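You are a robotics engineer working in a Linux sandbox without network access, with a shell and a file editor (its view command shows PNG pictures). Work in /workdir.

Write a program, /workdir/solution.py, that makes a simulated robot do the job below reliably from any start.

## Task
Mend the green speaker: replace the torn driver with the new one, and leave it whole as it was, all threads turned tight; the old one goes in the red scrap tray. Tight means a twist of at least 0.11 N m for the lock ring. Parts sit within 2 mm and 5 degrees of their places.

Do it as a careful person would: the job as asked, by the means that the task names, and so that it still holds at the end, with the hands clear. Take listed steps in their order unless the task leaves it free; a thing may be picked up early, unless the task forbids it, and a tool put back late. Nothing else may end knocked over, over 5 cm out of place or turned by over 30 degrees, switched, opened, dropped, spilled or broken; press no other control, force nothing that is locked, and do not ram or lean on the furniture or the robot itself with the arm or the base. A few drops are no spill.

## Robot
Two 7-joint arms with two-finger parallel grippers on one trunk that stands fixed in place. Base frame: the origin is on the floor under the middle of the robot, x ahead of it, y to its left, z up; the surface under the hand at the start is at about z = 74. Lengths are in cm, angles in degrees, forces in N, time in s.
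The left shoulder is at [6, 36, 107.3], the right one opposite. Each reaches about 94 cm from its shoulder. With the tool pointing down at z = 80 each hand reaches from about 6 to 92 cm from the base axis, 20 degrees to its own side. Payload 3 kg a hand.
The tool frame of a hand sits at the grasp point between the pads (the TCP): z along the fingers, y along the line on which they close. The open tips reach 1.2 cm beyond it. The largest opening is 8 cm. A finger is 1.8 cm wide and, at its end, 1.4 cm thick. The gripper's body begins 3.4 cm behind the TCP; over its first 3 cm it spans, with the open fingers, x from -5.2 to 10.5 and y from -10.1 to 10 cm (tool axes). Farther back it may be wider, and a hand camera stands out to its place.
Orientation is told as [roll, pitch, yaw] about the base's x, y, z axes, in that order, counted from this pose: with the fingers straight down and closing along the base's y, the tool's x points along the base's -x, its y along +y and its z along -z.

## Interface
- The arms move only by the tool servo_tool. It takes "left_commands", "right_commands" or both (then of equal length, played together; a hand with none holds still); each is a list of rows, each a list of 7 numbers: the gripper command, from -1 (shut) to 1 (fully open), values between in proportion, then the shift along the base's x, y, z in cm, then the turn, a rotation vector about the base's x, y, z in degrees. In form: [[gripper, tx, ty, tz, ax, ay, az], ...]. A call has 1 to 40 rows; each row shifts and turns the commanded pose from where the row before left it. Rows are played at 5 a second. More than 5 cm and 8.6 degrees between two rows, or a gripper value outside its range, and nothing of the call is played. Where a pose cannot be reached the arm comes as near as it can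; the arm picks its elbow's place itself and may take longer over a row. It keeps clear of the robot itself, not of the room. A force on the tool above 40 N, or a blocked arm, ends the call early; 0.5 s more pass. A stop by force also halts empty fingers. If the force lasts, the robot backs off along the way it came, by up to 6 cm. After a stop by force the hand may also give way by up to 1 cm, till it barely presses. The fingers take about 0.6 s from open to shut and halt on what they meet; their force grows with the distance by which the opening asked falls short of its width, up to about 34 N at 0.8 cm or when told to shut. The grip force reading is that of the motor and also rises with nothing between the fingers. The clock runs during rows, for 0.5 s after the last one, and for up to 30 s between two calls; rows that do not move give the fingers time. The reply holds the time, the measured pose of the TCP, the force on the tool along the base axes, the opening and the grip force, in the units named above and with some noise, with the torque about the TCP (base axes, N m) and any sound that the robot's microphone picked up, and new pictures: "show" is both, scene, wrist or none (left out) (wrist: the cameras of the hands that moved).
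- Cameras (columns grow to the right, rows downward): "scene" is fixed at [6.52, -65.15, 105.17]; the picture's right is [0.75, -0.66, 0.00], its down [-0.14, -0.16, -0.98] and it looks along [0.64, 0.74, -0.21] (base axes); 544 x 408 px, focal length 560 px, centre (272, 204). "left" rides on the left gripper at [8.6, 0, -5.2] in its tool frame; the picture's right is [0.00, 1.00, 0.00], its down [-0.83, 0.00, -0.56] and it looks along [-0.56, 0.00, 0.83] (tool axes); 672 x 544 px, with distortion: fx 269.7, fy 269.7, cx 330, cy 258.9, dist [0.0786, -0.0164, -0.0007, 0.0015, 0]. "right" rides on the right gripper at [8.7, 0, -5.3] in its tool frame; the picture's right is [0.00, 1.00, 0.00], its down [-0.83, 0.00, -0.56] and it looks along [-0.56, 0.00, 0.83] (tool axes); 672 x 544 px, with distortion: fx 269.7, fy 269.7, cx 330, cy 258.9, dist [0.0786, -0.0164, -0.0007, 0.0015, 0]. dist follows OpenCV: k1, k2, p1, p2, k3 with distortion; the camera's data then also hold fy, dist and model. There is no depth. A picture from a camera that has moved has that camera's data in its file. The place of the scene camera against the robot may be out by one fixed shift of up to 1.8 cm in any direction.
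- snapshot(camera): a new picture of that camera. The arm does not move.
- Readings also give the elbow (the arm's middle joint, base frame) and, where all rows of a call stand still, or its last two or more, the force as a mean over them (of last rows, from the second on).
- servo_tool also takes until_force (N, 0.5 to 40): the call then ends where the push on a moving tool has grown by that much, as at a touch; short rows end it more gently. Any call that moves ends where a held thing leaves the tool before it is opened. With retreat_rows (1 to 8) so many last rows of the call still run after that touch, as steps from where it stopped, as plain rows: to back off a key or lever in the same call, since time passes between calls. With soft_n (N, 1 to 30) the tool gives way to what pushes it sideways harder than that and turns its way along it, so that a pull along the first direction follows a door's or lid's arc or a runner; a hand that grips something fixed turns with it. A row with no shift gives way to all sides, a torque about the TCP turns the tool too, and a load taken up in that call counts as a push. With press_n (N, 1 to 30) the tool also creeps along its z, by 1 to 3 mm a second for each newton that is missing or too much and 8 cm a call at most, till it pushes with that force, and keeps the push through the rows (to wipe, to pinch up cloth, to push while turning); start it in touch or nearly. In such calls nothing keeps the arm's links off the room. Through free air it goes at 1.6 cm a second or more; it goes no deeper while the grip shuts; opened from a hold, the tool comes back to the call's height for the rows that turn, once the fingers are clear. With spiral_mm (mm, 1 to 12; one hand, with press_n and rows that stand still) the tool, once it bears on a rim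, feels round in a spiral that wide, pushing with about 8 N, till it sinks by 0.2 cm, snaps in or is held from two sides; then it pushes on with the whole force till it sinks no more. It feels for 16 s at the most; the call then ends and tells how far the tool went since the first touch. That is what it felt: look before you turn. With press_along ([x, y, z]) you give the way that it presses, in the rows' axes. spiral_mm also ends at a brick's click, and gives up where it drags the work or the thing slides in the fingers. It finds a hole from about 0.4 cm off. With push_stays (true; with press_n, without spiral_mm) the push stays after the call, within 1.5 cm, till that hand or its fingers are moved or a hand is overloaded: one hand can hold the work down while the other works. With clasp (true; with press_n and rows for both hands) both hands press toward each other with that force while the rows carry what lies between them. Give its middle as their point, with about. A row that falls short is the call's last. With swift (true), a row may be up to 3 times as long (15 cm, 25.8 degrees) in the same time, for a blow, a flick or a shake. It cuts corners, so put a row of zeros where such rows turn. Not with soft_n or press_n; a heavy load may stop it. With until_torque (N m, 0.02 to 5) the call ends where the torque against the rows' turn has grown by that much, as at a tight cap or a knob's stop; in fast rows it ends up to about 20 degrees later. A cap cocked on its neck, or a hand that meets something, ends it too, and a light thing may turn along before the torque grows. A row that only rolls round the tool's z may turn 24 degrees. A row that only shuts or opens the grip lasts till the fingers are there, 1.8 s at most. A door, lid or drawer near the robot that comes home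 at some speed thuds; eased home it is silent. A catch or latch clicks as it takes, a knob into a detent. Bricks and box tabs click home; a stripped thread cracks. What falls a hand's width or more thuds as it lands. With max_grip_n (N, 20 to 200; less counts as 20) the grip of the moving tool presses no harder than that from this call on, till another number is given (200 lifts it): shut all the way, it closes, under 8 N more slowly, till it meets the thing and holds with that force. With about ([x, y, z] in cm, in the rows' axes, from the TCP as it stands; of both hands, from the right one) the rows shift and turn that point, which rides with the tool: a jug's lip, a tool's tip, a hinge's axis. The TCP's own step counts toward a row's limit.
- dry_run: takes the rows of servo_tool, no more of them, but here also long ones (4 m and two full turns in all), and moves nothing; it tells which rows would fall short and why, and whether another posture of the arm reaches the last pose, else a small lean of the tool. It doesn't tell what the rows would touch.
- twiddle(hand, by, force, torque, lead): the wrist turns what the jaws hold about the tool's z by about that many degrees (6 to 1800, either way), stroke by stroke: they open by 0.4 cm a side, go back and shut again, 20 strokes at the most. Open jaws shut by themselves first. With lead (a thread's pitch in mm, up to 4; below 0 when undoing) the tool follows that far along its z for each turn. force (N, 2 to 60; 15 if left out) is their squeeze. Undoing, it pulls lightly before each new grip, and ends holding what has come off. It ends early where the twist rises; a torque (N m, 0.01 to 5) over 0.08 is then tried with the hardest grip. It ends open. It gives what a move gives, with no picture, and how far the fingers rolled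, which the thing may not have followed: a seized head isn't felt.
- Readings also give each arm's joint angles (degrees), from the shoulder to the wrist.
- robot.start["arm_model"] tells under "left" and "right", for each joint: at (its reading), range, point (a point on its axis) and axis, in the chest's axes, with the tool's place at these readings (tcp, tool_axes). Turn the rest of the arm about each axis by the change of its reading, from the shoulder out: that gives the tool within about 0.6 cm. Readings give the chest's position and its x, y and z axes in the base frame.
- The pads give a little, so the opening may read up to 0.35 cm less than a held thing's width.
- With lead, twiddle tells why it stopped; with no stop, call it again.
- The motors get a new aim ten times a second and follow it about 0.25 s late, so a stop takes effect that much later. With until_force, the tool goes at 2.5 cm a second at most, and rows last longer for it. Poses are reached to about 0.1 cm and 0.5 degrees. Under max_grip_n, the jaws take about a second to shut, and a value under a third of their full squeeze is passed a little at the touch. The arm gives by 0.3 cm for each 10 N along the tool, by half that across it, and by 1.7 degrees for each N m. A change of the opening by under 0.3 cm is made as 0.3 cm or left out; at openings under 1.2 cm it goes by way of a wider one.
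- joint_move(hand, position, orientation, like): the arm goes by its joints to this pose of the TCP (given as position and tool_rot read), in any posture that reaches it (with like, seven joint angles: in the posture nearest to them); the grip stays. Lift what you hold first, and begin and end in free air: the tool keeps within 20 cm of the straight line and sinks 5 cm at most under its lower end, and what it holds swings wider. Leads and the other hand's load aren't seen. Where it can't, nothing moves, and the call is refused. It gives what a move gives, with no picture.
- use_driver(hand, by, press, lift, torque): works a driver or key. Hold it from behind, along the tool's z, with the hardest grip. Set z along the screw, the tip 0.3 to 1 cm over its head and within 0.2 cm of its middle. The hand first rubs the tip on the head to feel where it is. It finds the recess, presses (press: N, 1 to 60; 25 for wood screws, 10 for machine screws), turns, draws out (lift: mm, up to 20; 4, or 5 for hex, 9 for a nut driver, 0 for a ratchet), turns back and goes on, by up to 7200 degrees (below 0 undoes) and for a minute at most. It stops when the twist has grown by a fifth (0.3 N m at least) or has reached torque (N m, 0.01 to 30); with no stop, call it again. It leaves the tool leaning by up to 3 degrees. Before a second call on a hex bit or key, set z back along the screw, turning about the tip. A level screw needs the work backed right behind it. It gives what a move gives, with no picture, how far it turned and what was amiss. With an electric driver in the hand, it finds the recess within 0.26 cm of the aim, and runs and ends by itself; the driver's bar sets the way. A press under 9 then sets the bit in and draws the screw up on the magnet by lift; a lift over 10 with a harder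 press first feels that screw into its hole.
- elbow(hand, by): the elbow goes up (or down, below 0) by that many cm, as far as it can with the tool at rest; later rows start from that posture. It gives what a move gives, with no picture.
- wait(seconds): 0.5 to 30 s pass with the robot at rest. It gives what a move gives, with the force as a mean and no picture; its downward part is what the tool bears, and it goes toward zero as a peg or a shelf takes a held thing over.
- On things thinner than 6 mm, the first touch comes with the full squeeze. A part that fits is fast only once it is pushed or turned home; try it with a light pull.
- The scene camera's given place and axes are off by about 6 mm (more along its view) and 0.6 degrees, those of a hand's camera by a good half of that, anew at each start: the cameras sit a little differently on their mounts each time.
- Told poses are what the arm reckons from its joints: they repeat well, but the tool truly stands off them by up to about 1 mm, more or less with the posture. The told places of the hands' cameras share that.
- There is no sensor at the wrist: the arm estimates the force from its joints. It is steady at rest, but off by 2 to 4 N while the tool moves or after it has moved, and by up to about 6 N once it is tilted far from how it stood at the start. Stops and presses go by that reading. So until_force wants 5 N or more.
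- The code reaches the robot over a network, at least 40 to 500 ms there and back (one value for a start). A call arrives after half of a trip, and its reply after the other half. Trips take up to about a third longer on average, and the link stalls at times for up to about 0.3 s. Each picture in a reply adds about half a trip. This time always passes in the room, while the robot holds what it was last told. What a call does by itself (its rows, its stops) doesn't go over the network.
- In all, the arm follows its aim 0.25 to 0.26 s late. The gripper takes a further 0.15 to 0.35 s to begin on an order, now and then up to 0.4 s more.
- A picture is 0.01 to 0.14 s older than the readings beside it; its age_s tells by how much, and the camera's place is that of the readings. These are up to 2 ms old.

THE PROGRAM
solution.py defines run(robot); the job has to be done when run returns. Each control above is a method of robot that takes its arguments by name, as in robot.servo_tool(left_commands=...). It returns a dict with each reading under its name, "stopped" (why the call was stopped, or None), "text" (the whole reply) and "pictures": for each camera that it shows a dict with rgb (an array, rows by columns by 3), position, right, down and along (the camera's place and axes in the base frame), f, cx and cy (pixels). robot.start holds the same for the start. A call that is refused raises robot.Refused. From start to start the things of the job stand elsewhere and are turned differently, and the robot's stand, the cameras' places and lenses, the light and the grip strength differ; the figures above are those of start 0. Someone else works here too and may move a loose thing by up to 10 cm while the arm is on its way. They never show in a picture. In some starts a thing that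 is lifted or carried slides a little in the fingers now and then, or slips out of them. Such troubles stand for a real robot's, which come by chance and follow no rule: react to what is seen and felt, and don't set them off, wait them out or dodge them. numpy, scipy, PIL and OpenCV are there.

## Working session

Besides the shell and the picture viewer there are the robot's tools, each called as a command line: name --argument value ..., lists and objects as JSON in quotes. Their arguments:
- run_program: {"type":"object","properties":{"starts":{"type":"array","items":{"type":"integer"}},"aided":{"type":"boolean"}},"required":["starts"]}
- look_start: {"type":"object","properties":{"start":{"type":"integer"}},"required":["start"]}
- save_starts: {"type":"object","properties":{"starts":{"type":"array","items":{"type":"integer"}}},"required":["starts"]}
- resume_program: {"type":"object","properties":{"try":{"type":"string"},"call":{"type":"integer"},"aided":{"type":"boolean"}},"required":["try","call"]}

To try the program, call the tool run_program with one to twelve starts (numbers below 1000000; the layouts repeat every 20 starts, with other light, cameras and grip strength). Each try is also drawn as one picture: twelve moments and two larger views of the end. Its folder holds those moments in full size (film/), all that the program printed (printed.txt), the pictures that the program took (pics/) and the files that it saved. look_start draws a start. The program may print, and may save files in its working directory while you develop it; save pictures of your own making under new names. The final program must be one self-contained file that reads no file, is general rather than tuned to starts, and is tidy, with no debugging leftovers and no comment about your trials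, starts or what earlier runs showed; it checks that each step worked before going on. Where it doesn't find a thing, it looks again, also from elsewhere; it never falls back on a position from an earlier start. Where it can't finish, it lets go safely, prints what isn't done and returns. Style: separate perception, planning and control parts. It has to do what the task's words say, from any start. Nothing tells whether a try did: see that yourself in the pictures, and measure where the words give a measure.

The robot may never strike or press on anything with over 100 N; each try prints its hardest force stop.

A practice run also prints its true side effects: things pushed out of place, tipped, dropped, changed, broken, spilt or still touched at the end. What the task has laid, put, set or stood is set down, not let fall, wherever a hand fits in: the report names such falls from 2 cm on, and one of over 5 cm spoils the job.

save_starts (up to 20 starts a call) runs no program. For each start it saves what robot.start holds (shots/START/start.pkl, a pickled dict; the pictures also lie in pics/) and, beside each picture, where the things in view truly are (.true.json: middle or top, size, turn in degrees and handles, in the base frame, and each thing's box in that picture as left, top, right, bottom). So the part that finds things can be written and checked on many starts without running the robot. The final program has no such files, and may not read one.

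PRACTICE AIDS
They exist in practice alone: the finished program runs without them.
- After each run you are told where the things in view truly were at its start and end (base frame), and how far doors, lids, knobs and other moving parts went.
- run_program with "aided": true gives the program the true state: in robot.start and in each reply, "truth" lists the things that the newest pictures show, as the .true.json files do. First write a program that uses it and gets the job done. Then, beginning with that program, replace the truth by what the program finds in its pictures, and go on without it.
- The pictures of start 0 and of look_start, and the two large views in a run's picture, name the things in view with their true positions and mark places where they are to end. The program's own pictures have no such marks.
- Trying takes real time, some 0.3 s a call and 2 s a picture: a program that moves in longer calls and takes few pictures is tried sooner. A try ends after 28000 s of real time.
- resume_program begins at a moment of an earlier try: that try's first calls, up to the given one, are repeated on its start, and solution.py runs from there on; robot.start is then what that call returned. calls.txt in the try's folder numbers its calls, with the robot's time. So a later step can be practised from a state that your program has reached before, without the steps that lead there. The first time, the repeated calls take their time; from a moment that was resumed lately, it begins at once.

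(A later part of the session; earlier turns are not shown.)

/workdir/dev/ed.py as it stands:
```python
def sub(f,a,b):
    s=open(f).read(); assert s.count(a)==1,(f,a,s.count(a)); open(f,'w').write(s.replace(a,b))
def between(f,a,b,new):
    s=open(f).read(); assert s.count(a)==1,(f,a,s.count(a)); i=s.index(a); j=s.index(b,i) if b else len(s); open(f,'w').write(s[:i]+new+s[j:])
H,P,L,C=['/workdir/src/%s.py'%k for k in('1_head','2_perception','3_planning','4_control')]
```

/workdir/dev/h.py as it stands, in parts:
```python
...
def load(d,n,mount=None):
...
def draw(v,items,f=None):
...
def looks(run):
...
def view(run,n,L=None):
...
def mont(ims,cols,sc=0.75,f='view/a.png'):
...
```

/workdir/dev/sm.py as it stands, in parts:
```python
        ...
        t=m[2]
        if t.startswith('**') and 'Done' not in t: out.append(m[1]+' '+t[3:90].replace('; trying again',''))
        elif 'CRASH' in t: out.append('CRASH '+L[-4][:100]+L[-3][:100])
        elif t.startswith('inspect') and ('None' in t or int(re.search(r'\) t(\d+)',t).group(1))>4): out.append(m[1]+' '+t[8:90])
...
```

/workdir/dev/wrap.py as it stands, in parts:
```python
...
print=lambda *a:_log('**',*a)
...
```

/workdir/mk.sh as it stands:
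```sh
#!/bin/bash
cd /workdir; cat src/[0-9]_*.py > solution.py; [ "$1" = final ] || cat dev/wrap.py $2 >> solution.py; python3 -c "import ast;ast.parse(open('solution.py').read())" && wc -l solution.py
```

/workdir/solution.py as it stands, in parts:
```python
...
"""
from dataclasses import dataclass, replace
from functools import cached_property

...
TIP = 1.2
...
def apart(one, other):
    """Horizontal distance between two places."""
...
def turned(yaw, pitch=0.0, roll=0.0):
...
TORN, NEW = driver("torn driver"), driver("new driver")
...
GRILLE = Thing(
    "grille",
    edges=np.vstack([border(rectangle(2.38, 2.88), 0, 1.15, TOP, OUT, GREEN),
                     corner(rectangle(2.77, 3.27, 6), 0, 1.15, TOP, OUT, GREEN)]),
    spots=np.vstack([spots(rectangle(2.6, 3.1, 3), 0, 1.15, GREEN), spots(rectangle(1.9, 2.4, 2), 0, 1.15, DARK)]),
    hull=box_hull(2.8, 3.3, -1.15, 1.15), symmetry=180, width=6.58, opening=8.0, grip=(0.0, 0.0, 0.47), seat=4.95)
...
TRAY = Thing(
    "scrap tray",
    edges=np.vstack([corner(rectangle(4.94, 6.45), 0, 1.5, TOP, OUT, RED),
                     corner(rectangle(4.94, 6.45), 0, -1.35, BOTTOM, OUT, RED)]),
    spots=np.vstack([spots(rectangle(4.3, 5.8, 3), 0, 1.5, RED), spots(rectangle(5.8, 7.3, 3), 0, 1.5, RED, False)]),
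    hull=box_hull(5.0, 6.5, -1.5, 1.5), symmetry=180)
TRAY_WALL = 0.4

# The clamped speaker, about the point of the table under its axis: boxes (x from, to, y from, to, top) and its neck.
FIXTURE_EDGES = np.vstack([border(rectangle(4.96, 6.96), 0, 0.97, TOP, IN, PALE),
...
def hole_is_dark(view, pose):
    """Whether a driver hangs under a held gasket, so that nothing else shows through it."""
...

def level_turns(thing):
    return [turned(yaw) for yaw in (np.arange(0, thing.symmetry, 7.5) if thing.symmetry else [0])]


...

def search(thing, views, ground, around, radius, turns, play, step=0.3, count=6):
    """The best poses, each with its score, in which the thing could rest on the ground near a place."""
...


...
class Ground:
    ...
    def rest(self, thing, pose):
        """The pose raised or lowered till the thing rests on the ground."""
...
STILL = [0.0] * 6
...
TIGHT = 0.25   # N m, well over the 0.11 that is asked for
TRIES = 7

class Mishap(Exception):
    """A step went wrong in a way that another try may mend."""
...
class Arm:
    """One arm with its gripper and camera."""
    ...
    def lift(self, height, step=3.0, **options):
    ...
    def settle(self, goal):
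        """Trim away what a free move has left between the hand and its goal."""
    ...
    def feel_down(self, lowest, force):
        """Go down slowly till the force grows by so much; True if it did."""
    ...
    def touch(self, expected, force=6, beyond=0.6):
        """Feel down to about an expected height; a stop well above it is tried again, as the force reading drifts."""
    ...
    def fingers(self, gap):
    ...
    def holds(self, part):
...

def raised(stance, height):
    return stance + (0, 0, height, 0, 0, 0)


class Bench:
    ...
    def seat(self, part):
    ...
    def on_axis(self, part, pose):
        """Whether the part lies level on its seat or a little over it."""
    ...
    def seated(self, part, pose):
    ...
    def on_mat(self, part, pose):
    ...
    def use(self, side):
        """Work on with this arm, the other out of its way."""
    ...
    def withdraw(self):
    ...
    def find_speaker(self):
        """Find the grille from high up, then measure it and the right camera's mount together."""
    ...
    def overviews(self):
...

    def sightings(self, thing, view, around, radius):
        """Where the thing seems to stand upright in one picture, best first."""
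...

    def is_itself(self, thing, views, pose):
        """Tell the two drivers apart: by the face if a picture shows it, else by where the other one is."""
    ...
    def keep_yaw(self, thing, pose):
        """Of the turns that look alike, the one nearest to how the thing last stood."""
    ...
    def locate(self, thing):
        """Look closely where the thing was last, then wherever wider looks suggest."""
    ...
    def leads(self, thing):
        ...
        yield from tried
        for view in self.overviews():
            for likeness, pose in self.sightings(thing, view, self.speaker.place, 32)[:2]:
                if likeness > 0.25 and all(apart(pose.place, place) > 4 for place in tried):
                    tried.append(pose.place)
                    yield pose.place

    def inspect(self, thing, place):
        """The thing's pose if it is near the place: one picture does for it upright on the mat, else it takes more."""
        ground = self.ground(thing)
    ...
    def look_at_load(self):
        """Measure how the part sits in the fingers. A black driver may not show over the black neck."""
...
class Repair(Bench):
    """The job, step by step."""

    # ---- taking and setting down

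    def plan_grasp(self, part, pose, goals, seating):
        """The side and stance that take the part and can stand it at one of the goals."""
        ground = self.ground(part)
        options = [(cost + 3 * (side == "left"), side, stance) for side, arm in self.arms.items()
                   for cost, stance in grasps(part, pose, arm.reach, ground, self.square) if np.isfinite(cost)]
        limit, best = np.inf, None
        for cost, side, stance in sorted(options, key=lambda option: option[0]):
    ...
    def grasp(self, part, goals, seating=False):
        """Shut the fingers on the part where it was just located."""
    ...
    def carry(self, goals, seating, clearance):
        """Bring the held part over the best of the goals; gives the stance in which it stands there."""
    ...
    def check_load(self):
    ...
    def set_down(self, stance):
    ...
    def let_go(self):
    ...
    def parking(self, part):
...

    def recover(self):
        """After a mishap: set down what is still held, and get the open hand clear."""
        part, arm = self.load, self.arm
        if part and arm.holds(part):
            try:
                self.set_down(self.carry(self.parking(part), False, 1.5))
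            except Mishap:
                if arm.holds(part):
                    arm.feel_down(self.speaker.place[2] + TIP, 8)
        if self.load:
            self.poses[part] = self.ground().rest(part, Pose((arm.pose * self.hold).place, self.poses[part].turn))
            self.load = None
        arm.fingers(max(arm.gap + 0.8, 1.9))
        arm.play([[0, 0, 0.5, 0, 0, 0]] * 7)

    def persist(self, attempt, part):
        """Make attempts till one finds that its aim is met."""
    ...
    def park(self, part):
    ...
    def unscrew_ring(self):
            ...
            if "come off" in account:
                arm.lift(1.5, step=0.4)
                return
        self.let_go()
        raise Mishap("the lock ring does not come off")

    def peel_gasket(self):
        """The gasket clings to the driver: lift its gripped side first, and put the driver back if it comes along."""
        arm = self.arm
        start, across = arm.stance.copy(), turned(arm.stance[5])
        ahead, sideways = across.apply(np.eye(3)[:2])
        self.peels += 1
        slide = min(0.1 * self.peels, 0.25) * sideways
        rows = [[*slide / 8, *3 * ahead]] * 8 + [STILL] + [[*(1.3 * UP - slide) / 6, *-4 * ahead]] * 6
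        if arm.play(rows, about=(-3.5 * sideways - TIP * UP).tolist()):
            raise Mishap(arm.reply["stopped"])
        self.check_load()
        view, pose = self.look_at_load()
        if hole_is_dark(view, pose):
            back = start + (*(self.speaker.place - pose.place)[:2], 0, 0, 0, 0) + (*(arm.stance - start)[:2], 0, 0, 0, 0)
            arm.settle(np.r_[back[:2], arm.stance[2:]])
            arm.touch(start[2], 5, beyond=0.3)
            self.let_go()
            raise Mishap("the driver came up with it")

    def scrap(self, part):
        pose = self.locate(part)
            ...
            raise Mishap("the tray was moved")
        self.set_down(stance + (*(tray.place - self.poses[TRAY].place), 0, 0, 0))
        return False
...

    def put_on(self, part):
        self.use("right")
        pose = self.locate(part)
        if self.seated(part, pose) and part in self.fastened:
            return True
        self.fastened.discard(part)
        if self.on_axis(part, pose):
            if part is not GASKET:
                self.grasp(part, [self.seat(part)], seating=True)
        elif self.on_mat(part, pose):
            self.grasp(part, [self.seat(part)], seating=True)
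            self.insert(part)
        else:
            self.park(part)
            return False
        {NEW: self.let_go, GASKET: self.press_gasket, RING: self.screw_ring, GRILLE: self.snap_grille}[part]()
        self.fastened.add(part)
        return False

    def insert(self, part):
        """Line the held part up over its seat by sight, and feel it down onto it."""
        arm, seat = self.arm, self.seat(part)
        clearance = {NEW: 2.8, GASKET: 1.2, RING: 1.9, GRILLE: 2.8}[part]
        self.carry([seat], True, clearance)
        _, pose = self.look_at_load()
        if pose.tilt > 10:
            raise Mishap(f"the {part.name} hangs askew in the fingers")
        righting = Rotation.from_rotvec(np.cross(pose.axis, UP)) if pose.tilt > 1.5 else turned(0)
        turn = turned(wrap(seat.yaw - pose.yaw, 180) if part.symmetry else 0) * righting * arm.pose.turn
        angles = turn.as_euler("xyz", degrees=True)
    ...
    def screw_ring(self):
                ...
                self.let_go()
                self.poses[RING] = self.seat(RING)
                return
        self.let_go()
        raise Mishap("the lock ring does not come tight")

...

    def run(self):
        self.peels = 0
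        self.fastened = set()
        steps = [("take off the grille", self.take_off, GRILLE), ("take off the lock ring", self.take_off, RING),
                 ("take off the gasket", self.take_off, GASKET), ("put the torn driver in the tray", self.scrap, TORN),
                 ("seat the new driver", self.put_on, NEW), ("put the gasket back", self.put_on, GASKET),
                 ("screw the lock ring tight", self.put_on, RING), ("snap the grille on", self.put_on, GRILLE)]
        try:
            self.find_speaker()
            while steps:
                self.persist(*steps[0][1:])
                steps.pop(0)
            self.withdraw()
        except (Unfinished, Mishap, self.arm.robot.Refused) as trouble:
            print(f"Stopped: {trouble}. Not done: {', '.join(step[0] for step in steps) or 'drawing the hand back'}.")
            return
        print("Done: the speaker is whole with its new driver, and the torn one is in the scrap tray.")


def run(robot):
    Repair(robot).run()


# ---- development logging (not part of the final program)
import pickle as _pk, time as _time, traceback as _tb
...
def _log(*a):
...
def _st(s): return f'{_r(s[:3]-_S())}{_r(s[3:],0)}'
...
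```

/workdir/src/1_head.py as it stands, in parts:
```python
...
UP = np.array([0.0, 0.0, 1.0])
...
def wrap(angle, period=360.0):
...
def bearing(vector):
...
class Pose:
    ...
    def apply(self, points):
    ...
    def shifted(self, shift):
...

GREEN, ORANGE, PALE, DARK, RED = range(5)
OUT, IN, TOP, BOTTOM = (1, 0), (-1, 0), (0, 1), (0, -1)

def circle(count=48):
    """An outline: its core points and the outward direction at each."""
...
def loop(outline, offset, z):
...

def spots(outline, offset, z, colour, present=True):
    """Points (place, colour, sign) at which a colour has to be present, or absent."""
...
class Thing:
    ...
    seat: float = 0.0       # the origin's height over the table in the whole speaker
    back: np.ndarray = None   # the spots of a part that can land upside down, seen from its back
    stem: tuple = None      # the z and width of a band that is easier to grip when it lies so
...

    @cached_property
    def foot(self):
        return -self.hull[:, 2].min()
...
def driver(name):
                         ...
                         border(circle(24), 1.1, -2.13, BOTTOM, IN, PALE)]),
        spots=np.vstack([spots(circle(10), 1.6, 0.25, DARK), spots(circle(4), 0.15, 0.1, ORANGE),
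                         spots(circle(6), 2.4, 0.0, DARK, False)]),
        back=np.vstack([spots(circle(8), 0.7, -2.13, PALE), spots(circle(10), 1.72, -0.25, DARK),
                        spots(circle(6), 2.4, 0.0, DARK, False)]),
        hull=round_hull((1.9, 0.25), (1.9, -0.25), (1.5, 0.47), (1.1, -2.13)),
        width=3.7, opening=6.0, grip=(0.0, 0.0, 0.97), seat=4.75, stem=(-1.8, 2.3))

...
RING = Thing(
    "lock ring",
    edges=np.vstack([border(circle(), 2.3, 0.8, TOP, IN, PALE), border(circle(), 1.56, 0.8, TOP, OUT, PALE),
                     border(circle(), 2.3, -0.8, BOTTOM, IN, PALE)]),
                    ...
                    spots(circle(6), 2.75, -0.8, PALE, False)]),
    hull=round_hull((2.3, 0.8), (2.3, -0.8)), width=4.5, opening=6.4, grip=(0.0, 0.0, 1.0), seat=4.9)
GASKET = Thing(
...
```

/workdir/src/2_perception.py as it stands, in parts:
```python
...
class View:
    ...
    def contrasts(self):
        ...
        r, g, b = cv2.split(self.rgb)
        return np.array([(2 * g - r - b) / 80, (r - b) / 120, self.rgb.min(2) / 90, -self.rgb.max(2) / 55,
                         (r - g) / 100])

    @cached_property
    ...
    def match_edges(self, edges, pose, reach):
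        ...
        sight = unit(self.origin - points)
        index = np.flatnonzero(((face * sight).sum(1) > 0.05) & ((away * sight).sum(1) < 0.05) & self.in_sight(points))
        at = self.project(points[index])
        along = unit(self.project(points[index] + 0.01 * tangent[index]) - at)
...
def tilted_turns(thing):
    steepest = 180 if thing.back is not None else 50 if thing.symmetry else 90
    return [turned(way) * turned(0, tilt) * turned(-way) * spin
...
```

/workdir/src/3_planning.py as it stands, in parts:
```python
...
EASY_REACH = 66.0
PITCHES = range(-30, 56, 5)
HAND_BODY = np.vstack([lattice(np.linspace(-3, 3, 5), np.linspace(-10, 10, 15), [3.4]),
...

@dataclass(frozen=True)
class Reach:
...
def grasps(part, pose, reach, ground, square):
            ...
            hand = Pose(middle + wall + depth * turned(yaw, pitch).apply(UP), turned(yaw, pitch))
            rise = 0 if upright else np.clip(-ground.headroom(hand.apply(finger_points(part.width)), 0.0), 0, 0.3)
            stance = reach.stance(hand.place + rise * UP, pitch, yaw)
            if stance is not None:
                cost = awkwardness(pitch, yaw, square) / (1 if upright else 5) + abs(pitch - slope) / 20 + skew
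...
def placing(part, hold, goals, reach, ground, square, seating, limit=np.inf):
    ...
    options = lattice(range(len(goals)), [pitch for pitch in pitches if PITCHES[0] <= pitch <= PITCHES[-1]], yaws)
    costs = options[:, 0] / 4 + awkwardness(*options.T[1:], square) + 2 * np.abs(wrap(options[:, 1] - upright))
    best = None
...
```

run_program --starts '[0]' --aided true

```text
start 0: the program crashed; ended at 455 s after 207 calls; force stops 0; side effects: none; picture: runs/038_start0/film.png
truly, at the start (base frame, cm): new driver middle [56.7, -23.8, 75.3], turned 48.0 degrees; green grille middle [64.5, -8.0, 79.0], turned -90.0 degrees; scrap top [72.5, 9.0, 74.4], turned -90.0 degrees; red plug middle [63.0, 15.6, 74.5], turned -180.0 degrees; red scrap tray middle [72.5, 9.0, 75.5], turned -90.0 degrees; red plug middle [59.0, 16.0, 74.5], turned -180.0 degrees; red plug middle [55.0, 15.2, 74.5], turned -180.0 degrees; red audio lead middle [63.0, 31.0, 74.2]; red audio lead middle [59.0, 31.4, 74.2]; red audio lead middle [55.0, 30.6, 74.2]; leaflet middle [96.9, 3.0, 87.3], turned -100.0 degrees; red plug middle [63.0, 46.4, 74.5], turned 0.0 degrees; red plug middle [59.0, 46.8, 74.5], turned 0.0 degrees; red plug middle [55.0, 46.0, 74.5], turned 0.0 degrees
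truly, at the end (base frame, cm): new driver middle [56.7, -23.8, 75.3], turned 48.0 degrees; orange gasket middle [64.5, -8.0, 79.2], turned -90.0 degrees; lock ring middle [68.6, -22.9, 76.3], turned 47.0 degrees; green grille middle [54.5, -7.9, 75.1], turned -90.0 degrees; torn driver middle [64.5, -8.0, 77.9], turned -90.0 degrees; scrap top [72.5, 9.0, 74.4], turned -90.0 degrees; red plug middle [55.0, 15.2, 74.5], turned -180.0 degrees; slim white plug middle [53.0, 52.0, 74.4], turned -180.0 degrees; red plug middle [55.0, 46.0, 74.5], turned 0.0 degrees; red plug middle [59.0, 16.0, 74.5], turned -180.0 degrees; slim white plug middle [57.0, 51.4, 74.4], turned -180.0 degrees; red scrap tray middle [72.5, 9.0, 75.5], turned -90.0 degrees; red plug middle [63.0, 15.6, 74.5], turned -180.0 degrees; red plug middle [59.0, 46.8, 74.5], turned 0.0 degrees; slim white plug middle [61.0, 51.8, 74.4], turned -180.0 degrees; red plug middle [63.0, 46.4, 74.5], turned 0.0 degrees
Traceback (most recent call last):
  File "solution.py", line 1333, in run
    try: job.run()
         ~~~~~~~^^
  File "solution.py", line 1349, in _go
    self.persist(self.take_off,RING)
    ~~~~~~~~~~~~^^^^^^^^^^^^^^^^^^^^
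  File "solution.py", line 1109, in persist
    if attempt(part):
       ~~~~~~~^^^^^^
  File "solution.py", line 1119, in take_off
    if self.on_mat(part, self.locate(part)):
                         ~~~~~~~~~~~^^^^^^
  File "solution.py", line 954, in locate
    raise Unfinished(f"the {thing.name} is not to be found")
<run_path>.Unfinished: the lock ring is not to be found
```

```bash
cd /workdir && sed -n '/unscrew\|twiddle (/,$p' runs/038_start0/log.txt | cut -c1-200
```

```text
137 #49   twiddle (0.03,0.05,6.83)(0,-0,251) gap 4.56
158 #56   touch +0.05 F(1,1,-2) 
160 #58   let go (-9.00,12.02,1.78)(0,-0,0)
161 #60 inspect lock ring (-9.08,11.99,0.80) t0 y0 s1.00 | true (-9.1,12.0,0.8) t0
184 #73   grasp lock ring right (-8.51,11.93,1.59)(0,40,-0) gap 4.52 hold (0.08,0.00,-0.96)
201 #80   touch +0.02 F(3,1,3) 
204 #82   let go (-8.53,-8.93,3.27)(0,-30,-15)
224 #93 inspect lock ring (-11.38,-8.16,0.81) t179 y180 s0.92 | true (-11.4,-8.1,0.8) t180
243 #102   grasp lock ring right (-11.37,-8.15,1.78)(0,-0,-45) gap 4.52 hold (-0.02,0.00,-0.96)
254 #107   touch -0.01 F(0,2,2) 
256 #109   let go (-8.99,12.03,1.81)(-0,-0,-0)
294 #131 inspect lock ring (-9.06,11.96,0.81) t179 y-180 s1.00 | true (-9.1,12.0,0.8) t180
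321 #144   grasp lock ring right (-8.52,11.86,1.60)(0,40,0) gap 4.52 hold (0.09,0.00,-0.95)
338 #151   touch -0.01 F(-0,0,0) 
341 #153   let go (-8.59,-8.81,3.20)(-0,-30,-14)
360 #164 inspect lock ring (-5.73,-10.23,0.82) t179 y180 s0.92 | true (-8.0,-8.9,2.4) t110
389 #177   grasp lock ring right (-5.71,-10.56,1.56)(0,-20,105) gap 4.48 hold (0.06,-0.00,-0.80)
411 #184   touch +0.05 F(-0,-0,-2) 
413 #186   let go (4.33,-14.38,3.03)(0,55,-45)
435 #197 inspect lock ring None | true (4.1,-14.9,2.3) t90
454 #207 CRASH Traceback (most recent call last):
  File "solution.py", line 1333, in run
    try: job.run()
         ~~~~~~~^^
  File "solution.py", line 1349, in _go
    self.persist(self.take_off,RING)
    ~~~~~~~~~~~~^^^^^^^^^^^^^^^^^^^^
  File "solution.py", line 1109, in persist
    if attempt(part):
       ~~~~~~~^^^^^^
  File "solution.py", line 1119, in take_off
    if self.on_mat(part, self.locate(part)):
                         ~~~~~~~~~~~^^^^^^
  File "solution.py", line 954, in locate
    raise Unfinished(f"the {thing.name} is not to be found")
<run_path>.Unfinished: the lock ring is not to be found
```

```bash
cd /workdir && cat > dev/crop.py <<'E'
exec(open('/workdir/dev/h.py').read())
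def crops(run,lo,hi,at,half=55,sc=3,items=None):
    L=looks(run); ims=[]
    for n in [k for k in sorted(L) if lo<=k<=hi]:
        v=view(run,n,L); c=v.project(v.speaker.place+np.array(at))
        im=draw(v,items or [])
        ims.append(cv2.resize(cv2.getRectSubPix(im,(2*half,2*half),tuple(map(float,c))),None,fx=sc,fy=sc,interpolation=cv2.INTER_CUBIC))
    return ims
def views(run,lo,hi):
    L=looks(run); return [view(run,n,L) for n in sorted(L) if lo<=n<=hi]
E
cat > dev/t8.py <<'E'
exec(open('/workdir/dev/crop.py').read())
mont(crops('038_start0',187,197,(4.1,-14.9,2.3))+crops('038_start0',154,164,(-5.7,-10.2,.8)),3,1)
E
python3 dev/t8.py
```

```text
(no output)
```

View /workdir/view/a.png

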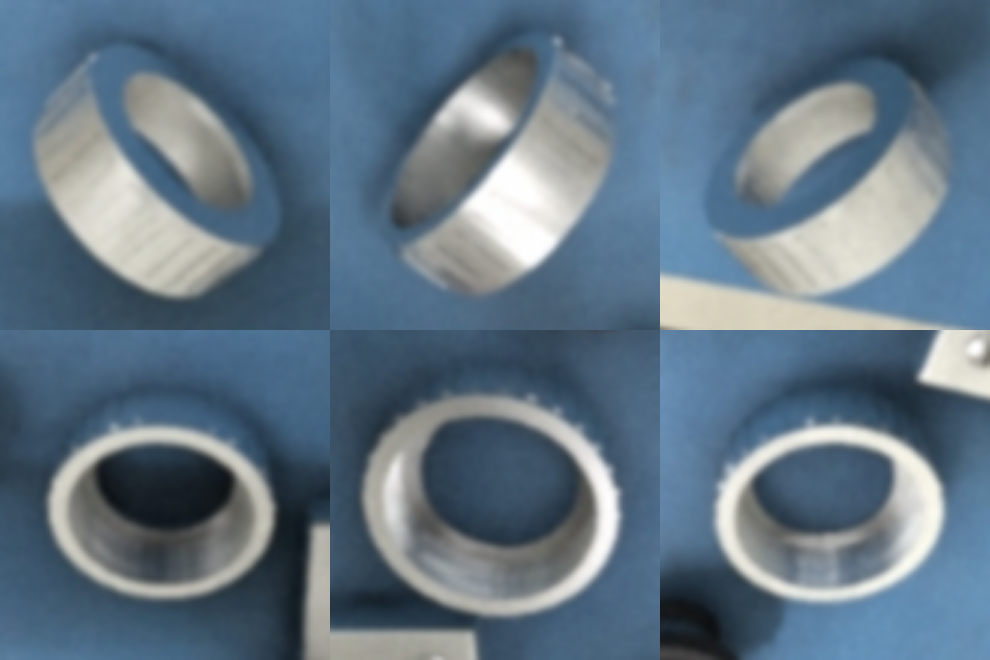

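```bash
cd /workdir && python3 - <<'E'
exec(open('/workdir/dev/ed.py').read())
sub(H,"GREEN, ORANGE, PALE, DARK, RED = range(5)\n","GREEN, ORANGE, PALE, DARK, RED, SHINY = range(6)   # shiny metal is pale where it mirrors the ceiling\n")
between(H,"def spots(","@dataclass",'''def spots(outline, offset, z, colour, present=True, face=TOP):
    """Points (place, colour, sign, face normal) at which a colour has to be present, or absent."""
    points = loop(outline, offset, z)
    return np.c_[points, np.full((len(points), 2), (colour, 1 if present else -1)), face[0] * outline[1] + face[1] * UP]


''')
between(H,"    back: np.ndarray = None","    @cached_property\n    def foot",'''    stem: tuple = None      # the z and width of a band that is easier to grip when it lies upside down

    def spots_for(self, turn):
        """The spots that face upward."""
        return self.spots[turn.apply(self.spots[:, 5:])[:, 2] > 0.3]

''')
between(H,"        spots=np.vstack([spots(circle(10), 1.6, 0.25, DARK)","        hull=round_hull((1.9, 0.25)",'''        spots=np.vstack([spots(circle(10), 1.6, 0.25, DARK), spots(circle(4), 0.15, 0.1, ORANGE),
                         spots(circle(6), 2.4, 0.0, DARK, False),
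                         spots(circle(12), 1.85, 0.0, DARK, face=OUT), spots(circle(12), 2.6, 0.0, DARK, False, OUT),
                         spots(circle(8), 0.7, -2.13, PALE, face=BOTTOM), spots(circle(10), 1.72, -0.25, DARK, face=BOTTOM),
                         spots(circle(6), 2.4, 0.0, DARK, False, BOTTOM)]),
''')
between(H,"    edges=np.vstack([border(circle(), 2.3, 0.8, TOP, IN, PALE)","    hull=round_hull((2.3, 0.8)",'''    edges=np.vstack([border(circle(), 2.3, 0.8, TOP, IN, SHINY), border(circle(), 1.56, 0.8, TOP, OUT, SHINY),
                     border(circle(), 2.3, -0.8, BOTTOM, IN, SHINY),
                     border(circle(), 2.3, 0.8, OUT, BOTTOM, SHINY), border(circle(), 2.3, -0.8, OUT, TOP, SHINY),
                     border(circle(), 1.56, 0.8, IN, BOTTOM, SHINY, BOTTOM), border(circle(), 1.95, -0.8, IN, TOP, SHINY, TOP)]),
    spots=np.vstack([spots(circle(10), 1.93, 0.8, PALE), spots(circle(6), 1.1, 0.8, PALE, False),
                     spots(circle(6), 2.75, 0.8, PALE, False),
                     spots(circle(10), 2.12, -0.8, PALE, face=BOTTOM), spots(circle(6), 0.6, 0.8, PALE, False, BOTTOM),
                     spots(circle(6), 2.75, -0.8, PALE, False, BOTTOM),
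                     *(spots(circle(16), 2.3, z, PALE, abs(z) < 0.8, OUT) for z in (-1.05, -0.5, 0.5, 1.05))]),
''')
sub(P,"""        return np.array([(2 * g - r - b) / 80, (r - b) / 120, self.rgb.min(2) / 90, -self.rgb.max(2) / 55,
                         (r - g) / 100])
""","""        pale = self.rgb.min(2) / 90
        return np.array([(2 * g - r - b) / 80, (r - b) / 120, pale, -self.rgb.max(2) / 55, (r - g) / 100, pale])
""")
sub(P,"""        index = np.flatnonzero(((face * sight).sum(1) > 0.05) & ((away * sight).sum(1) < 0.05) & self.in_sight(points))
""","""        facing = (face * sight).sum(1)
        coloured = (edges[:, 12] != SHINY) | (2 * facing * face[:, 2] - sight[:, 2] > 0.1)
        index = np.flatnonzero((facing > 0.05) & ((away * sight).sum(1) < 0.05) & coloured & self.in_sight(points))
""")
sub(P,"steepest = 180 if thing.back is not None else 50 if thing.symmetry else 90","steepest = 50 if thing.symmetry else 70 if thing is GASKET else 180")
sub(L,"PITCHES = range(-30, 56, 5)","PITCHES = range(-30, 61, 5)")
sub(L,"+ 2 * np.abs(wrap(options[:, 1] - upright))","+ 4 * np.abs(wrap(options[:, 1] - upright))")
sub(L,"""            rise = 0 if upright else np.clip(-ground.headroom(hand.apply(finger_points(part.width)), 0.0), 0, 0.3)
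            stance = reach.stance(hand.place + rise * UP, pitch, yaw)
""","""            if not upright:
                room = ground.headroom(hand.apply(finger_points(part.width)), 0.0), ground.headroom(hand.apply(HAND_BODY), 0.5)
                hand = hand.shifted(np.clip(max(-room[0], 0.35 - room[1]), 0, 0.35) * UP)
            stance = reach.stance(hand.place, pitch, yaw)
""")
E
cat > dev/t8.py <<'E'
exec(open('/workdir/dev/crop.py').read())
ims=[]
for run,lo,hi,at,th in (('038_start0',187,197,(4.1,-14.9,2.3),RING),('038_start0',154,164,(-5.7,-10.2,.8),RING),('038_start0',83,93,(-11.4,-8.1,.8),RING),('035_start12',136,146,(7.2,-2.9,1),NEW)):
    V=views(run,lo,hi); sp=V[0].speaker; g=Ground(sp.place,sp,[(t,p) for t,p in V[0].poses.items() if t is not th]); t=time.time()
    R=search(th,V,g,sp.place+at+(1,1,0),7,level_turns(th)+tilted_turns(th),FREE,count=10)
    print(run,lo,'%.1fs'%(time.time()-t),[(round(float(s),2),(p.place-sp.place).round(1).tolist(),round(p.tilt),round(bearing(p.axis))) for s,p in R[:4]])
    print('   level',[(round(float(s),2),(p.place-sp.place).round(1).tolist()) for s,p in search(th,V[:1],g,sp.place+at,13,level_turns(th),LEVEL)[:2]])
    if lo in(187,136): ims+=crops(run,lo,hi,at,items=[(th,R[0][1])])
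mont(ims,3,1)
E
python3 dev/t8.py; python3 dev/t4.py 2>&1 | tail -n 25 | cut -c1-200
```

```text
038_start0 187 5.8s [(0.9, [4.1, -15.0, 2.3], 90, 137), (0.9, [4.1, -14.9, 2.3], 90, 137), (0.87, [4.1, -15.0, 2.3], 90, 137), (0.78, [4.2, -15.0, 2.4], 87, -43)]
   level [(0.05, [4.6, -15.3, 0.8]), (0.04, [3.2, -12.3, 0.8])]
038_start0 154 5.7s [(0.97, [-5.7, -10.2, 0.8], 179, 8), (0.96, [-5.7, -10.2, 0.8], 179, 16), (0.95, [-5.7, -10.2, 0.8], 179, 10), (0.48, [-5.7, -10.2, 0.8], 1, -175)]
   level [(0.48, [-5.7, -10.2, 0.8]), (0.1, [-4.5, -0.4, 4.6])]
038_start0 83 5.7s [(0.9, [-11.4, -8.2, 0.8], 179, 48), (0.44, [-11.4, -8.2, 0.8], 1, -142), (0.33, [-4.6, -4.6, 2.5], 103, -179), (0.3, [-4.6, -4.3, 2.7], 77, 1)]
   level [(0.07, [-11.9, -8.2, 0.8]), (0.07, [-13.2, -11.5, 0.8])]
035_start12 136 4.7s [(0.71, [7.2, -2.9, 0.4], 178, -18), (0.71, [7.2, -2.9, 0.4], 178, -17), (0.68, [7.2, -2.9, 0.4], 178, -16), (0.67, [7.2, -2.9, 0.4], 179, -16)]
   level [(0.29, [-0.2, -0.0, 4.8]), (0.0, [17.0, 6.0, 2.1])]
grille 196 [0.   0.58 0.79 1.  ]
lock ring 157 [0.52 0.71 0.82 0.92]
gasket 94 [0.1  0.81 0.91 0.94]
torn driver 34 [0.18 0.25 0.5  0.7 ]
new driver 74 [0.56 0.66 0.74 0.81]
13
```

View /workdir/view/a.png

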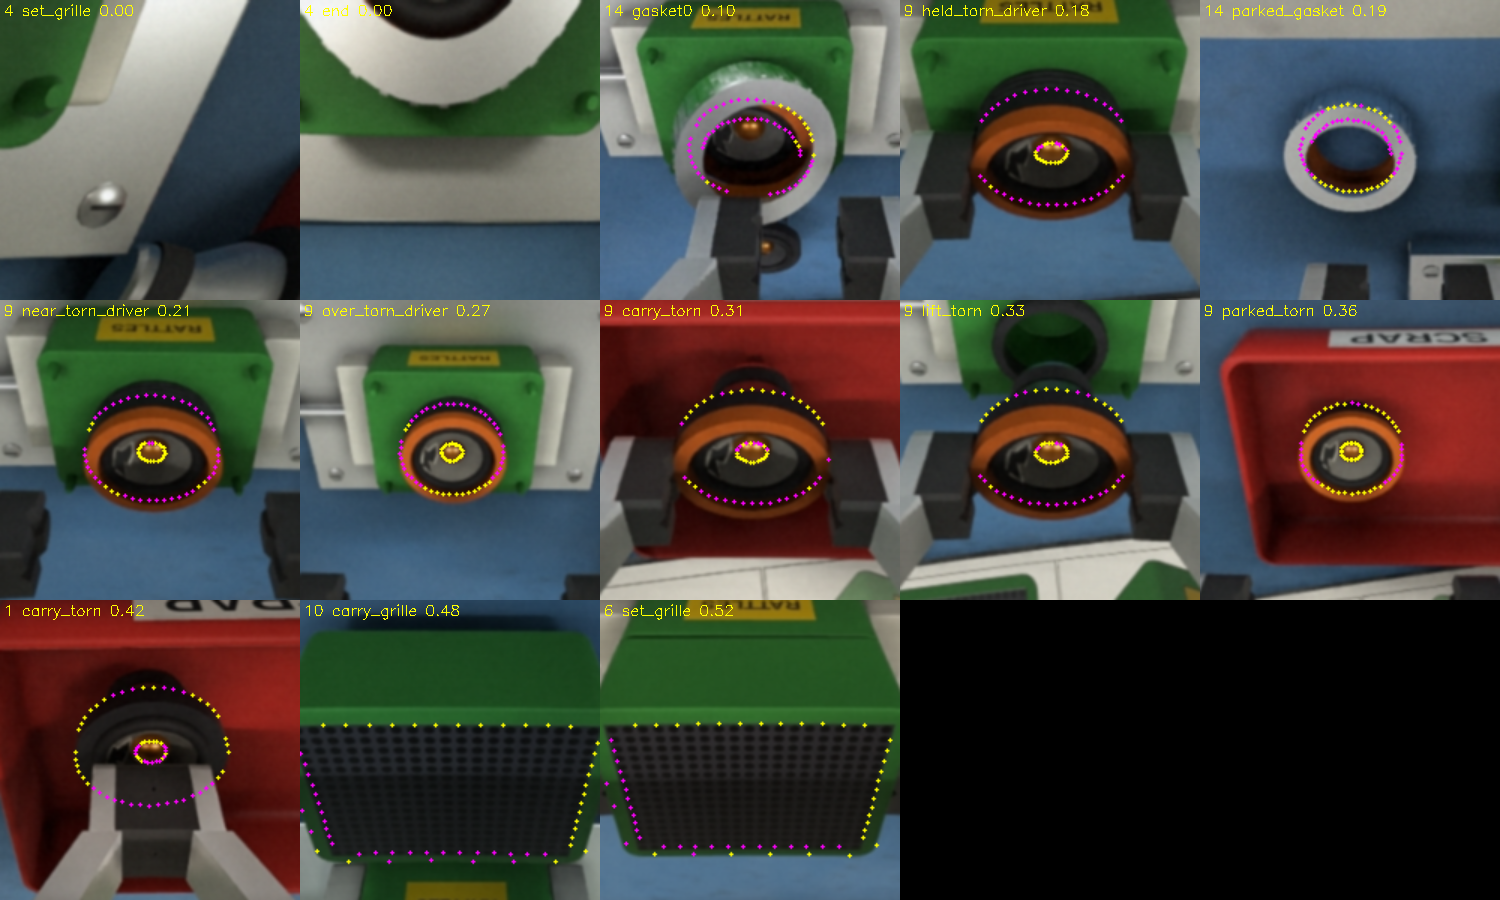

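```bash
cd /workdir && sed -n '/#13[0-9] /,/#17[0-9] /p' runs/035_start14/log.txt | cut -c1-170 | head -20; python3 - <<'E'
exec(open('/workdir/dev/ed.py').read())
sub(H,"from dataclasses import dataclass, replace\n","from collections import Counter\nfrom contextlib import suppress\nfrom dataclasses import dataclass, replace\n")
sub(H,"""    @cached_property
    def foot""","""    @cached_property
    def has_back(self):
        return (self.spots[:, 7] < 0).any()

    @cached_property
    def foot""")
sub(H,"TRAY_WALL = 0.4\n","TRAY_WALL = 0.4\nLIES_ON = {GASKET: NEW, RING: GASKET, GRILLE: RING}\n")
between(P,"def level_turns","def search",'''def spins(thing, step):
    return [turned(yaw) for yaw in np.arange(0, thing.symmetry or step, step)]


def level_turns(thing):
    return spins(thing, 7.5) + ([turned(0, 180)] if thing.has_back else [])


def tilted_turns(thing):
    steepest = 170 if thing.has_back else 50 if thing.symmetry else 70
    return [turned(way) * turned(0, tilt) * turned(-way) * spin
            for tilt in range(10, steepest + 1, 10) for spin in spins(thing, 15)
            for way in np.linspace(0, 360, round(30 * np.sin(np.radians(tilt))) + 1, endpoint=False)]


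''')
between(C,"    def sightings","    def is_itself",'''    def sightings(self, thing, view, around, radius, tilted=False):
        """Where the thing seems to be in one picture, best first."""
        turns, play, step = (tilted_turns(thing)[::2], FREE, 0.6) if tilted else (level_turns(thing), LEVEL, 0.3)
        found = search(thing, [view], self.ground(thing), around, radius, turns, play, step)
        return [(likeness, self.keep_yaw(thing, pose)) for likeness, pose in found if self.is_itself(thing, [view], pose)]

''')
between(C,"        for view in self.overviews():\n            for likeness, pose in self.sightings(thing, view, self.speaker.place, 32)","    def inspect",'''        for view in self.overviews():
            for tilted in (False, True) if thing.seat and tried else (False,):
                for likeness, pose in self.sightings(thing, view, self.speaker.place, 32, tilted)[:2]:
                    if likeness > 0.3 and all(apart(pose.place, place) > 4 for place in tried):
                        tried.append(pose.place)
                        yield pose.place

''')
sub(C,'''    """The job, step by step."""

''','''    """The job, step by step."""

    def __init__(self, robot):
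        super().__init__(robot)
        self.peels = 0
        self.offered = set()   # parts that have been brought to the speaker since what they lie on was last checked
        self.fastened = set()
        self.fastenings = Counter()   # per part, since it came onto its seat

''')
between(C,"    def recover","    def persist",'''    def recover(self):
        """After a mishap: set down what is still held, and get the open hand clear."""
        part, arm = self.load, self.arm
        if part and arm.holds(part) and not self.on_axis(part, arm.pose * self.hold):
            with suppress(Mishap):
                self.set_down(self.carry(self.parking(part), False, 1.5))
        if self.load:
            if arm.holds(part):
                arm.feel_down(self.speaker.place[2] + TIP, 6)
            self.poses[part] = self.ground().rest(part, arm.pose * self.hold)
            self.load = None
        arm.fingers(max(arm.gap + 0.8, 1.9))
        arm.play([[0, 0, 0.5, 0, 0, 0]] * 7)

''')
sub(C,"""                arm.lift(1.5, step=0.4)
                return
        self.let_go()
""","""                arm.lift(1.5, step=0.4, until_force=15)
                return
""")
between(C,"    def peel_gasket","    def scrap",'''    def peel_gasket(self):
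        """The gasket clings to the driver: lift its gripped side first, and put the driver back if it comes along."""
        arm = self.arm
        gripped_at = arm.height
        ahead, sideways = turned(arm.stance[5]).apply(np.eye(3)[:2])
        self.peels += 1
        slide = min(0.1 * self.peels, 0.25) * sideways
        rows = [[*slide / 8, *3 * ahead]] * 8 + [STILL] + [[*(1.3 * UP - slide) / 6, *-4 * ahead]] * 6
        if arm.play(rows, about=(-3.5 * sideways - TIP * UP).tolist()):
            raise Mishap(arm.reply["stopped"])
        self.check_load()
        view, pose = self.look_at_load()
        if hole_is_dark(view, pose):
            arm.settle(shifted(arm.stance, (self.speaker.place - pose.place) * (1, 1, 0)))
            arm.touch(gripped_at, 5, beyond=0.3)
            self.let_go()
            raise Mishap("the driver came up with it")

''')
sub(C,'''def raised(stance, height):
    return stance + (0, 0, height, 0, 0, 0)
''','''def shifted(stance, shift):
    return stance + (*shift, 0, 0, 0)


def raised(stance, height):
    return shifted(stance, height * UP)
''')
sub(C,"self.set_down(stance + (*(tray.place - self.poses[TRAY].place), 0, 0, 0))","self.set_down(shifted(stance, tray.place - self.poses[TRAY].place))")
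between(C,"    def put_on","    def insert",'''    def put_on(self, part):
        self.use("right")
        pose = self.locate(part)
        if self.seated(part, pose) and part in self.fastened:
            return True
        self.fastened.discard(part)
        if self.on_axis(part, pose) and self.fastenings[part] < 2:
            if part is not GASKET:
                self.grasp(part, [self.seat(part)], seating=True)
            self.fasten(part)
        elif not self.on_mat(part, pose):
            self.fastenings[part] = 0
            self.park(part)
        elif part in self.offered and part in LIES_ON:
            self.offered.remove(part)
            self.persist(self.put_on, LIES_ON[part])
        else:
            self.grasp(part, [self.seat(part)], seating=True)
            self.offered.add(part)
            self.insert(part)
            self.fasten(part)
        return False

    def fasten(self, part):
        self.fastenings[part] += 1
        {NEW: self.let_go, GASKET: self.press_gasket, RING: self.screw_ring, GRILLE: self.snap_grille}[part]()
        self.fastened.add(part)

''')
sub(C,"""                self.poses[RING] = self.seat(RING)
                return
        self.let_go()
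""","""                self.poses[RING] = self.seat(RING)
                return
""")
between(C,"    def run(self):","def run(robot)",'''    def run(self):
        steps = [("take off the grille", self.take_off, GRILLE), ("take off the lock ring", self.take_off, RING),
                 ("take off the gasket", self.take_off, GASKET), ("put the torn driver in the tray", self.scrap, TORN),
                 ("seat the new driver", self.put_on, NEW), ("put the gasket back", self.put_on, GASKET),
                 ("screw the lock ring tight", self.put_on, RING), ("snap the grille on", self.put_on, GRILLE)]
        troubles = (Unfinished, Mishap, self.arm.robot.Refused)
        try:
            self.find_speaker()
            while steps:
                self.persist(*steps[0][1:])
                steps.pop(0)
            print("Done: the speaker is whole with its new driver, and the torn one is in the scrap tray.")
        except troubles as trouble:
            print(f"Stopped: {trouble}. Not done: {', '.join(name for name, _, _ in steps)}.")
            with suppress(*troubles):
                self.recover()
        if self.speaker:
            try:
                self.withdraw()
            except troubles as trouble:
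                print(f"The hand could not be drawn all the way back: {trouble}.")


''')
sub(C,"TRIES = 7","TRIES = 12")
E
cat > dev/drop.py <<'E'

# ---- dev: test the recovery by letting parts go in mid-carry
import os as _os
_RNG=np.random.default_rng(int(_os.getcwd().split('start')[-1])); _DROP=[None]; _DONE=set()
_carry=Repair.carry
def _c(self,goals,seating,clearance):
    key=(self.load.name,seating)
    if key not in _DONE and _RNG.random()<_PDROP: _DROP[0]=_RNG.random()**1.3
    _DONE.add(key)
    try: return _carry(self,goals,seating,clearance)
    finally: _DROP[0]=None
Repair.carry=_c
_move=Arm.move
def _m(self,goal,step=3.0,**o):
    d=apart(goal,self.stance)
    if _DROP[0] is None or d<3: return _move(self,goal,step,**o)
    f=_DROP[0]; _DROP[0]=None; j=_J[0]
    towards=apart(goal,j.speaker.place)<apart(self.stance,j.speaker.place)
    at=f*min(d,11); at=d-at if towards else at
    n=max(1,int(d/step)); row=[*((goal-self.stance)[:3]/n),0,0,0]; k=int(at/d*n); g=min(1,2*(self.gap+0.9)/8-1)
    rows=[[-1,*row]]*max(k-2,0)+[[g,*row]]*min(3,n-max(k-2,0))+[[g,*STILL]]*3
    self.read(self.robot.servo_tool(**{self.side+'_commands':[[float(x) for x in r] for r in rows]})); self.command=g
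    _log('** DROP',j.load.name,_st(self.stance)); raise Mishap('test drop')
Arm.move=_m
_PDROP=0.6
E
sed -i "s/elif 'CRASH' in t/elif 'test drop' in t: pass\n        elif 'CRASH' in t/; s/if t.startswith('\*\*') and 'Done' not in t:/if t.startswith('**') and 'Done' not in t and 'test drop' not in t:/" dev/sm.py
./mk.sh dev dev/drop.py; python3 dev/t7.py | cut -c1-170 | head -12; python3 -m pyflakes solution.py 2>&1 | head
```

```text
304 #139 calibrate left (74.58,-3.01,73.96) y0.0 mount (0.37,0.38,-0.08,-0.03,0.47,0.15)
319 #147   grasp torn driver left (-0.23,0.03,5.24)(-0,5,-180) gap 3.75 hold (0.07,0.00,-0.99)
331 #152 ** torn driver: the tray was moved; trying again
341 #156   touch -0.41 F(-0,0,3) 
344 #158   let go (-9.07,13.99,2.70)(0,-0,0)
348 #162 inspect torn driver (-9.17,14.23,2.13) t0 y-0 s0.92 | true (-9.1,14.0,1.3) t0
351 #164 inspect scrap tray (7.93,17.19,1.50) t0 y-180 s0.62 | true (8.0,17.0,1.5) t0
370 #172   grasp torn driver left (-9.09,14.25,3.06)(-0,0,-0) gap 3.66 hold (-0.02,0.00,-0.93)
1400 solution.py
new driver (7.2, -2.9) 180 0 right [  6.94  -3.05   3.1    0.   -25.    30.15] -> [ -1.34 -16.45   2.65   0.    55.   -74.85] tilt 100 0.4s
new driver (-8, -8) 180 0 right [ -7.71  -8.5    3.02   0.    55.   -59.85] -> [ -4.49 -14.01   2.69   0.   -30.     0.15] tilt 95 0.8s
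new driver (-2, -14) 67 0 right [ -1.7  -14.     2.48   0.   -25.   180.  ] -> [ -1.76 -14.41   2.65   0.    42.   -59.85] tilt 0 0.3s
new driver (-2, -14) 67 90 right [ -2.1  -13.61   2.42   0.    35.   105.  ] -> [ -2.35 -14.     2.93   0.   -30.     0.15] tilt 14 0.2s
new driver (-2, -14) 67 180 right [ -2.49 -14.     2.37   0.    45.   180.  ] -> [ -2.29 -14.     2.79   0.   -22.     0.15] tilt 0 0.3s
new driver (8, -8) 67 30 right [  8.    -8.     2.54   0.     0.   195.  ] -> [ -1.85 -14.55   2.76   0.    55.   -74.85] tilt 18 0.2s
lock ring (-2, -14) 180 0 right [ -2.3  -14.     1.71   0.   -25.     0.15] -> [ -1.78 -14.81   2.85   0.    55.   -74.85] tilt 100 1.0s
lock ring (-2, -14) 90 40 right [ -1.71 -13.95   2.93   0.   -25.   190.  ] -> [ -1.73 -14.46   2.36   0.    50.   -59.85] tilt 33 0.3s
lock ring (0, 0.3) 23 40 right [ 0.14  0.42  6.11  0.   15.   40.  ] -> [ -2.09 -14.03   1.49   0.    -8.    15.15] tilt 0 0.3s
new driver (-2, -14) 0 0 right [ -2.   -14.     3.1    0.     0.     0.15] -> [ -2.   -14.     3.1    0.     0.     0.15] tilt 0 0.2s
gasket (0, 1.8) 33 90 right [-1.65  2.46  5.94  0.   35.   90.  ] -> [ -0.96 -14.35   1.35   0.     2.     0.15] tilt 0 0.4s
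grille (-2, -14) 0 0 right [ -2.   -14.     1.62   0.     0.     0.  ] -> [-3.   15.    1.62  0.    0.    0.15] tilt 0 0.1s
python3.13: No module named pyflakes
```

```bash
cd /workdir && cat > dev/t8.py <<'E'
exec(open('/workdir/dev/crop.py').read())
import re
ims=[]
for run in ['035_start14','035_start12','035_start9','035_start16','035_start1','035_start4']:
    L=looks(run)
    for n in sorted(L):
        l=L[n]
        if l['load']=='torn driver':
            v=view(run,n,L); p=fit(TRAY.edges,[v],v.poses[TRAY],LEVEL); print(run,n,p.place-v.speaker.place,round(support(TRAY.edges,[v],p),2),round(score(TRAY,[v],p),2))
            ims.append(draw(v,[(TRAY,p)]))
mont(ims[:6],3,0.8)
E
python3 dev/t8.py
```

```text
035_start14 152 [ 7.86 17.14  1.5 ] 0.4 0.36
035_start14 175 [ 8.   17.22  1.5 ] 0.49 0.44
035_start12 112 [ 8.04 16.96  1.5 ] 0.76 0.69
035_start9 118 [ 8.04 17.04  1.5 ] 0.71 0.68
035_start16 123 [ 8.07 17.05  1.5 ] 0.71 0.68
035_start1 109 [ 7.9  17.04  1.5 ] 0.7 0.63
035_start4 107 [ 8.02 17.01  1.5 ] 0.71 0.68
```

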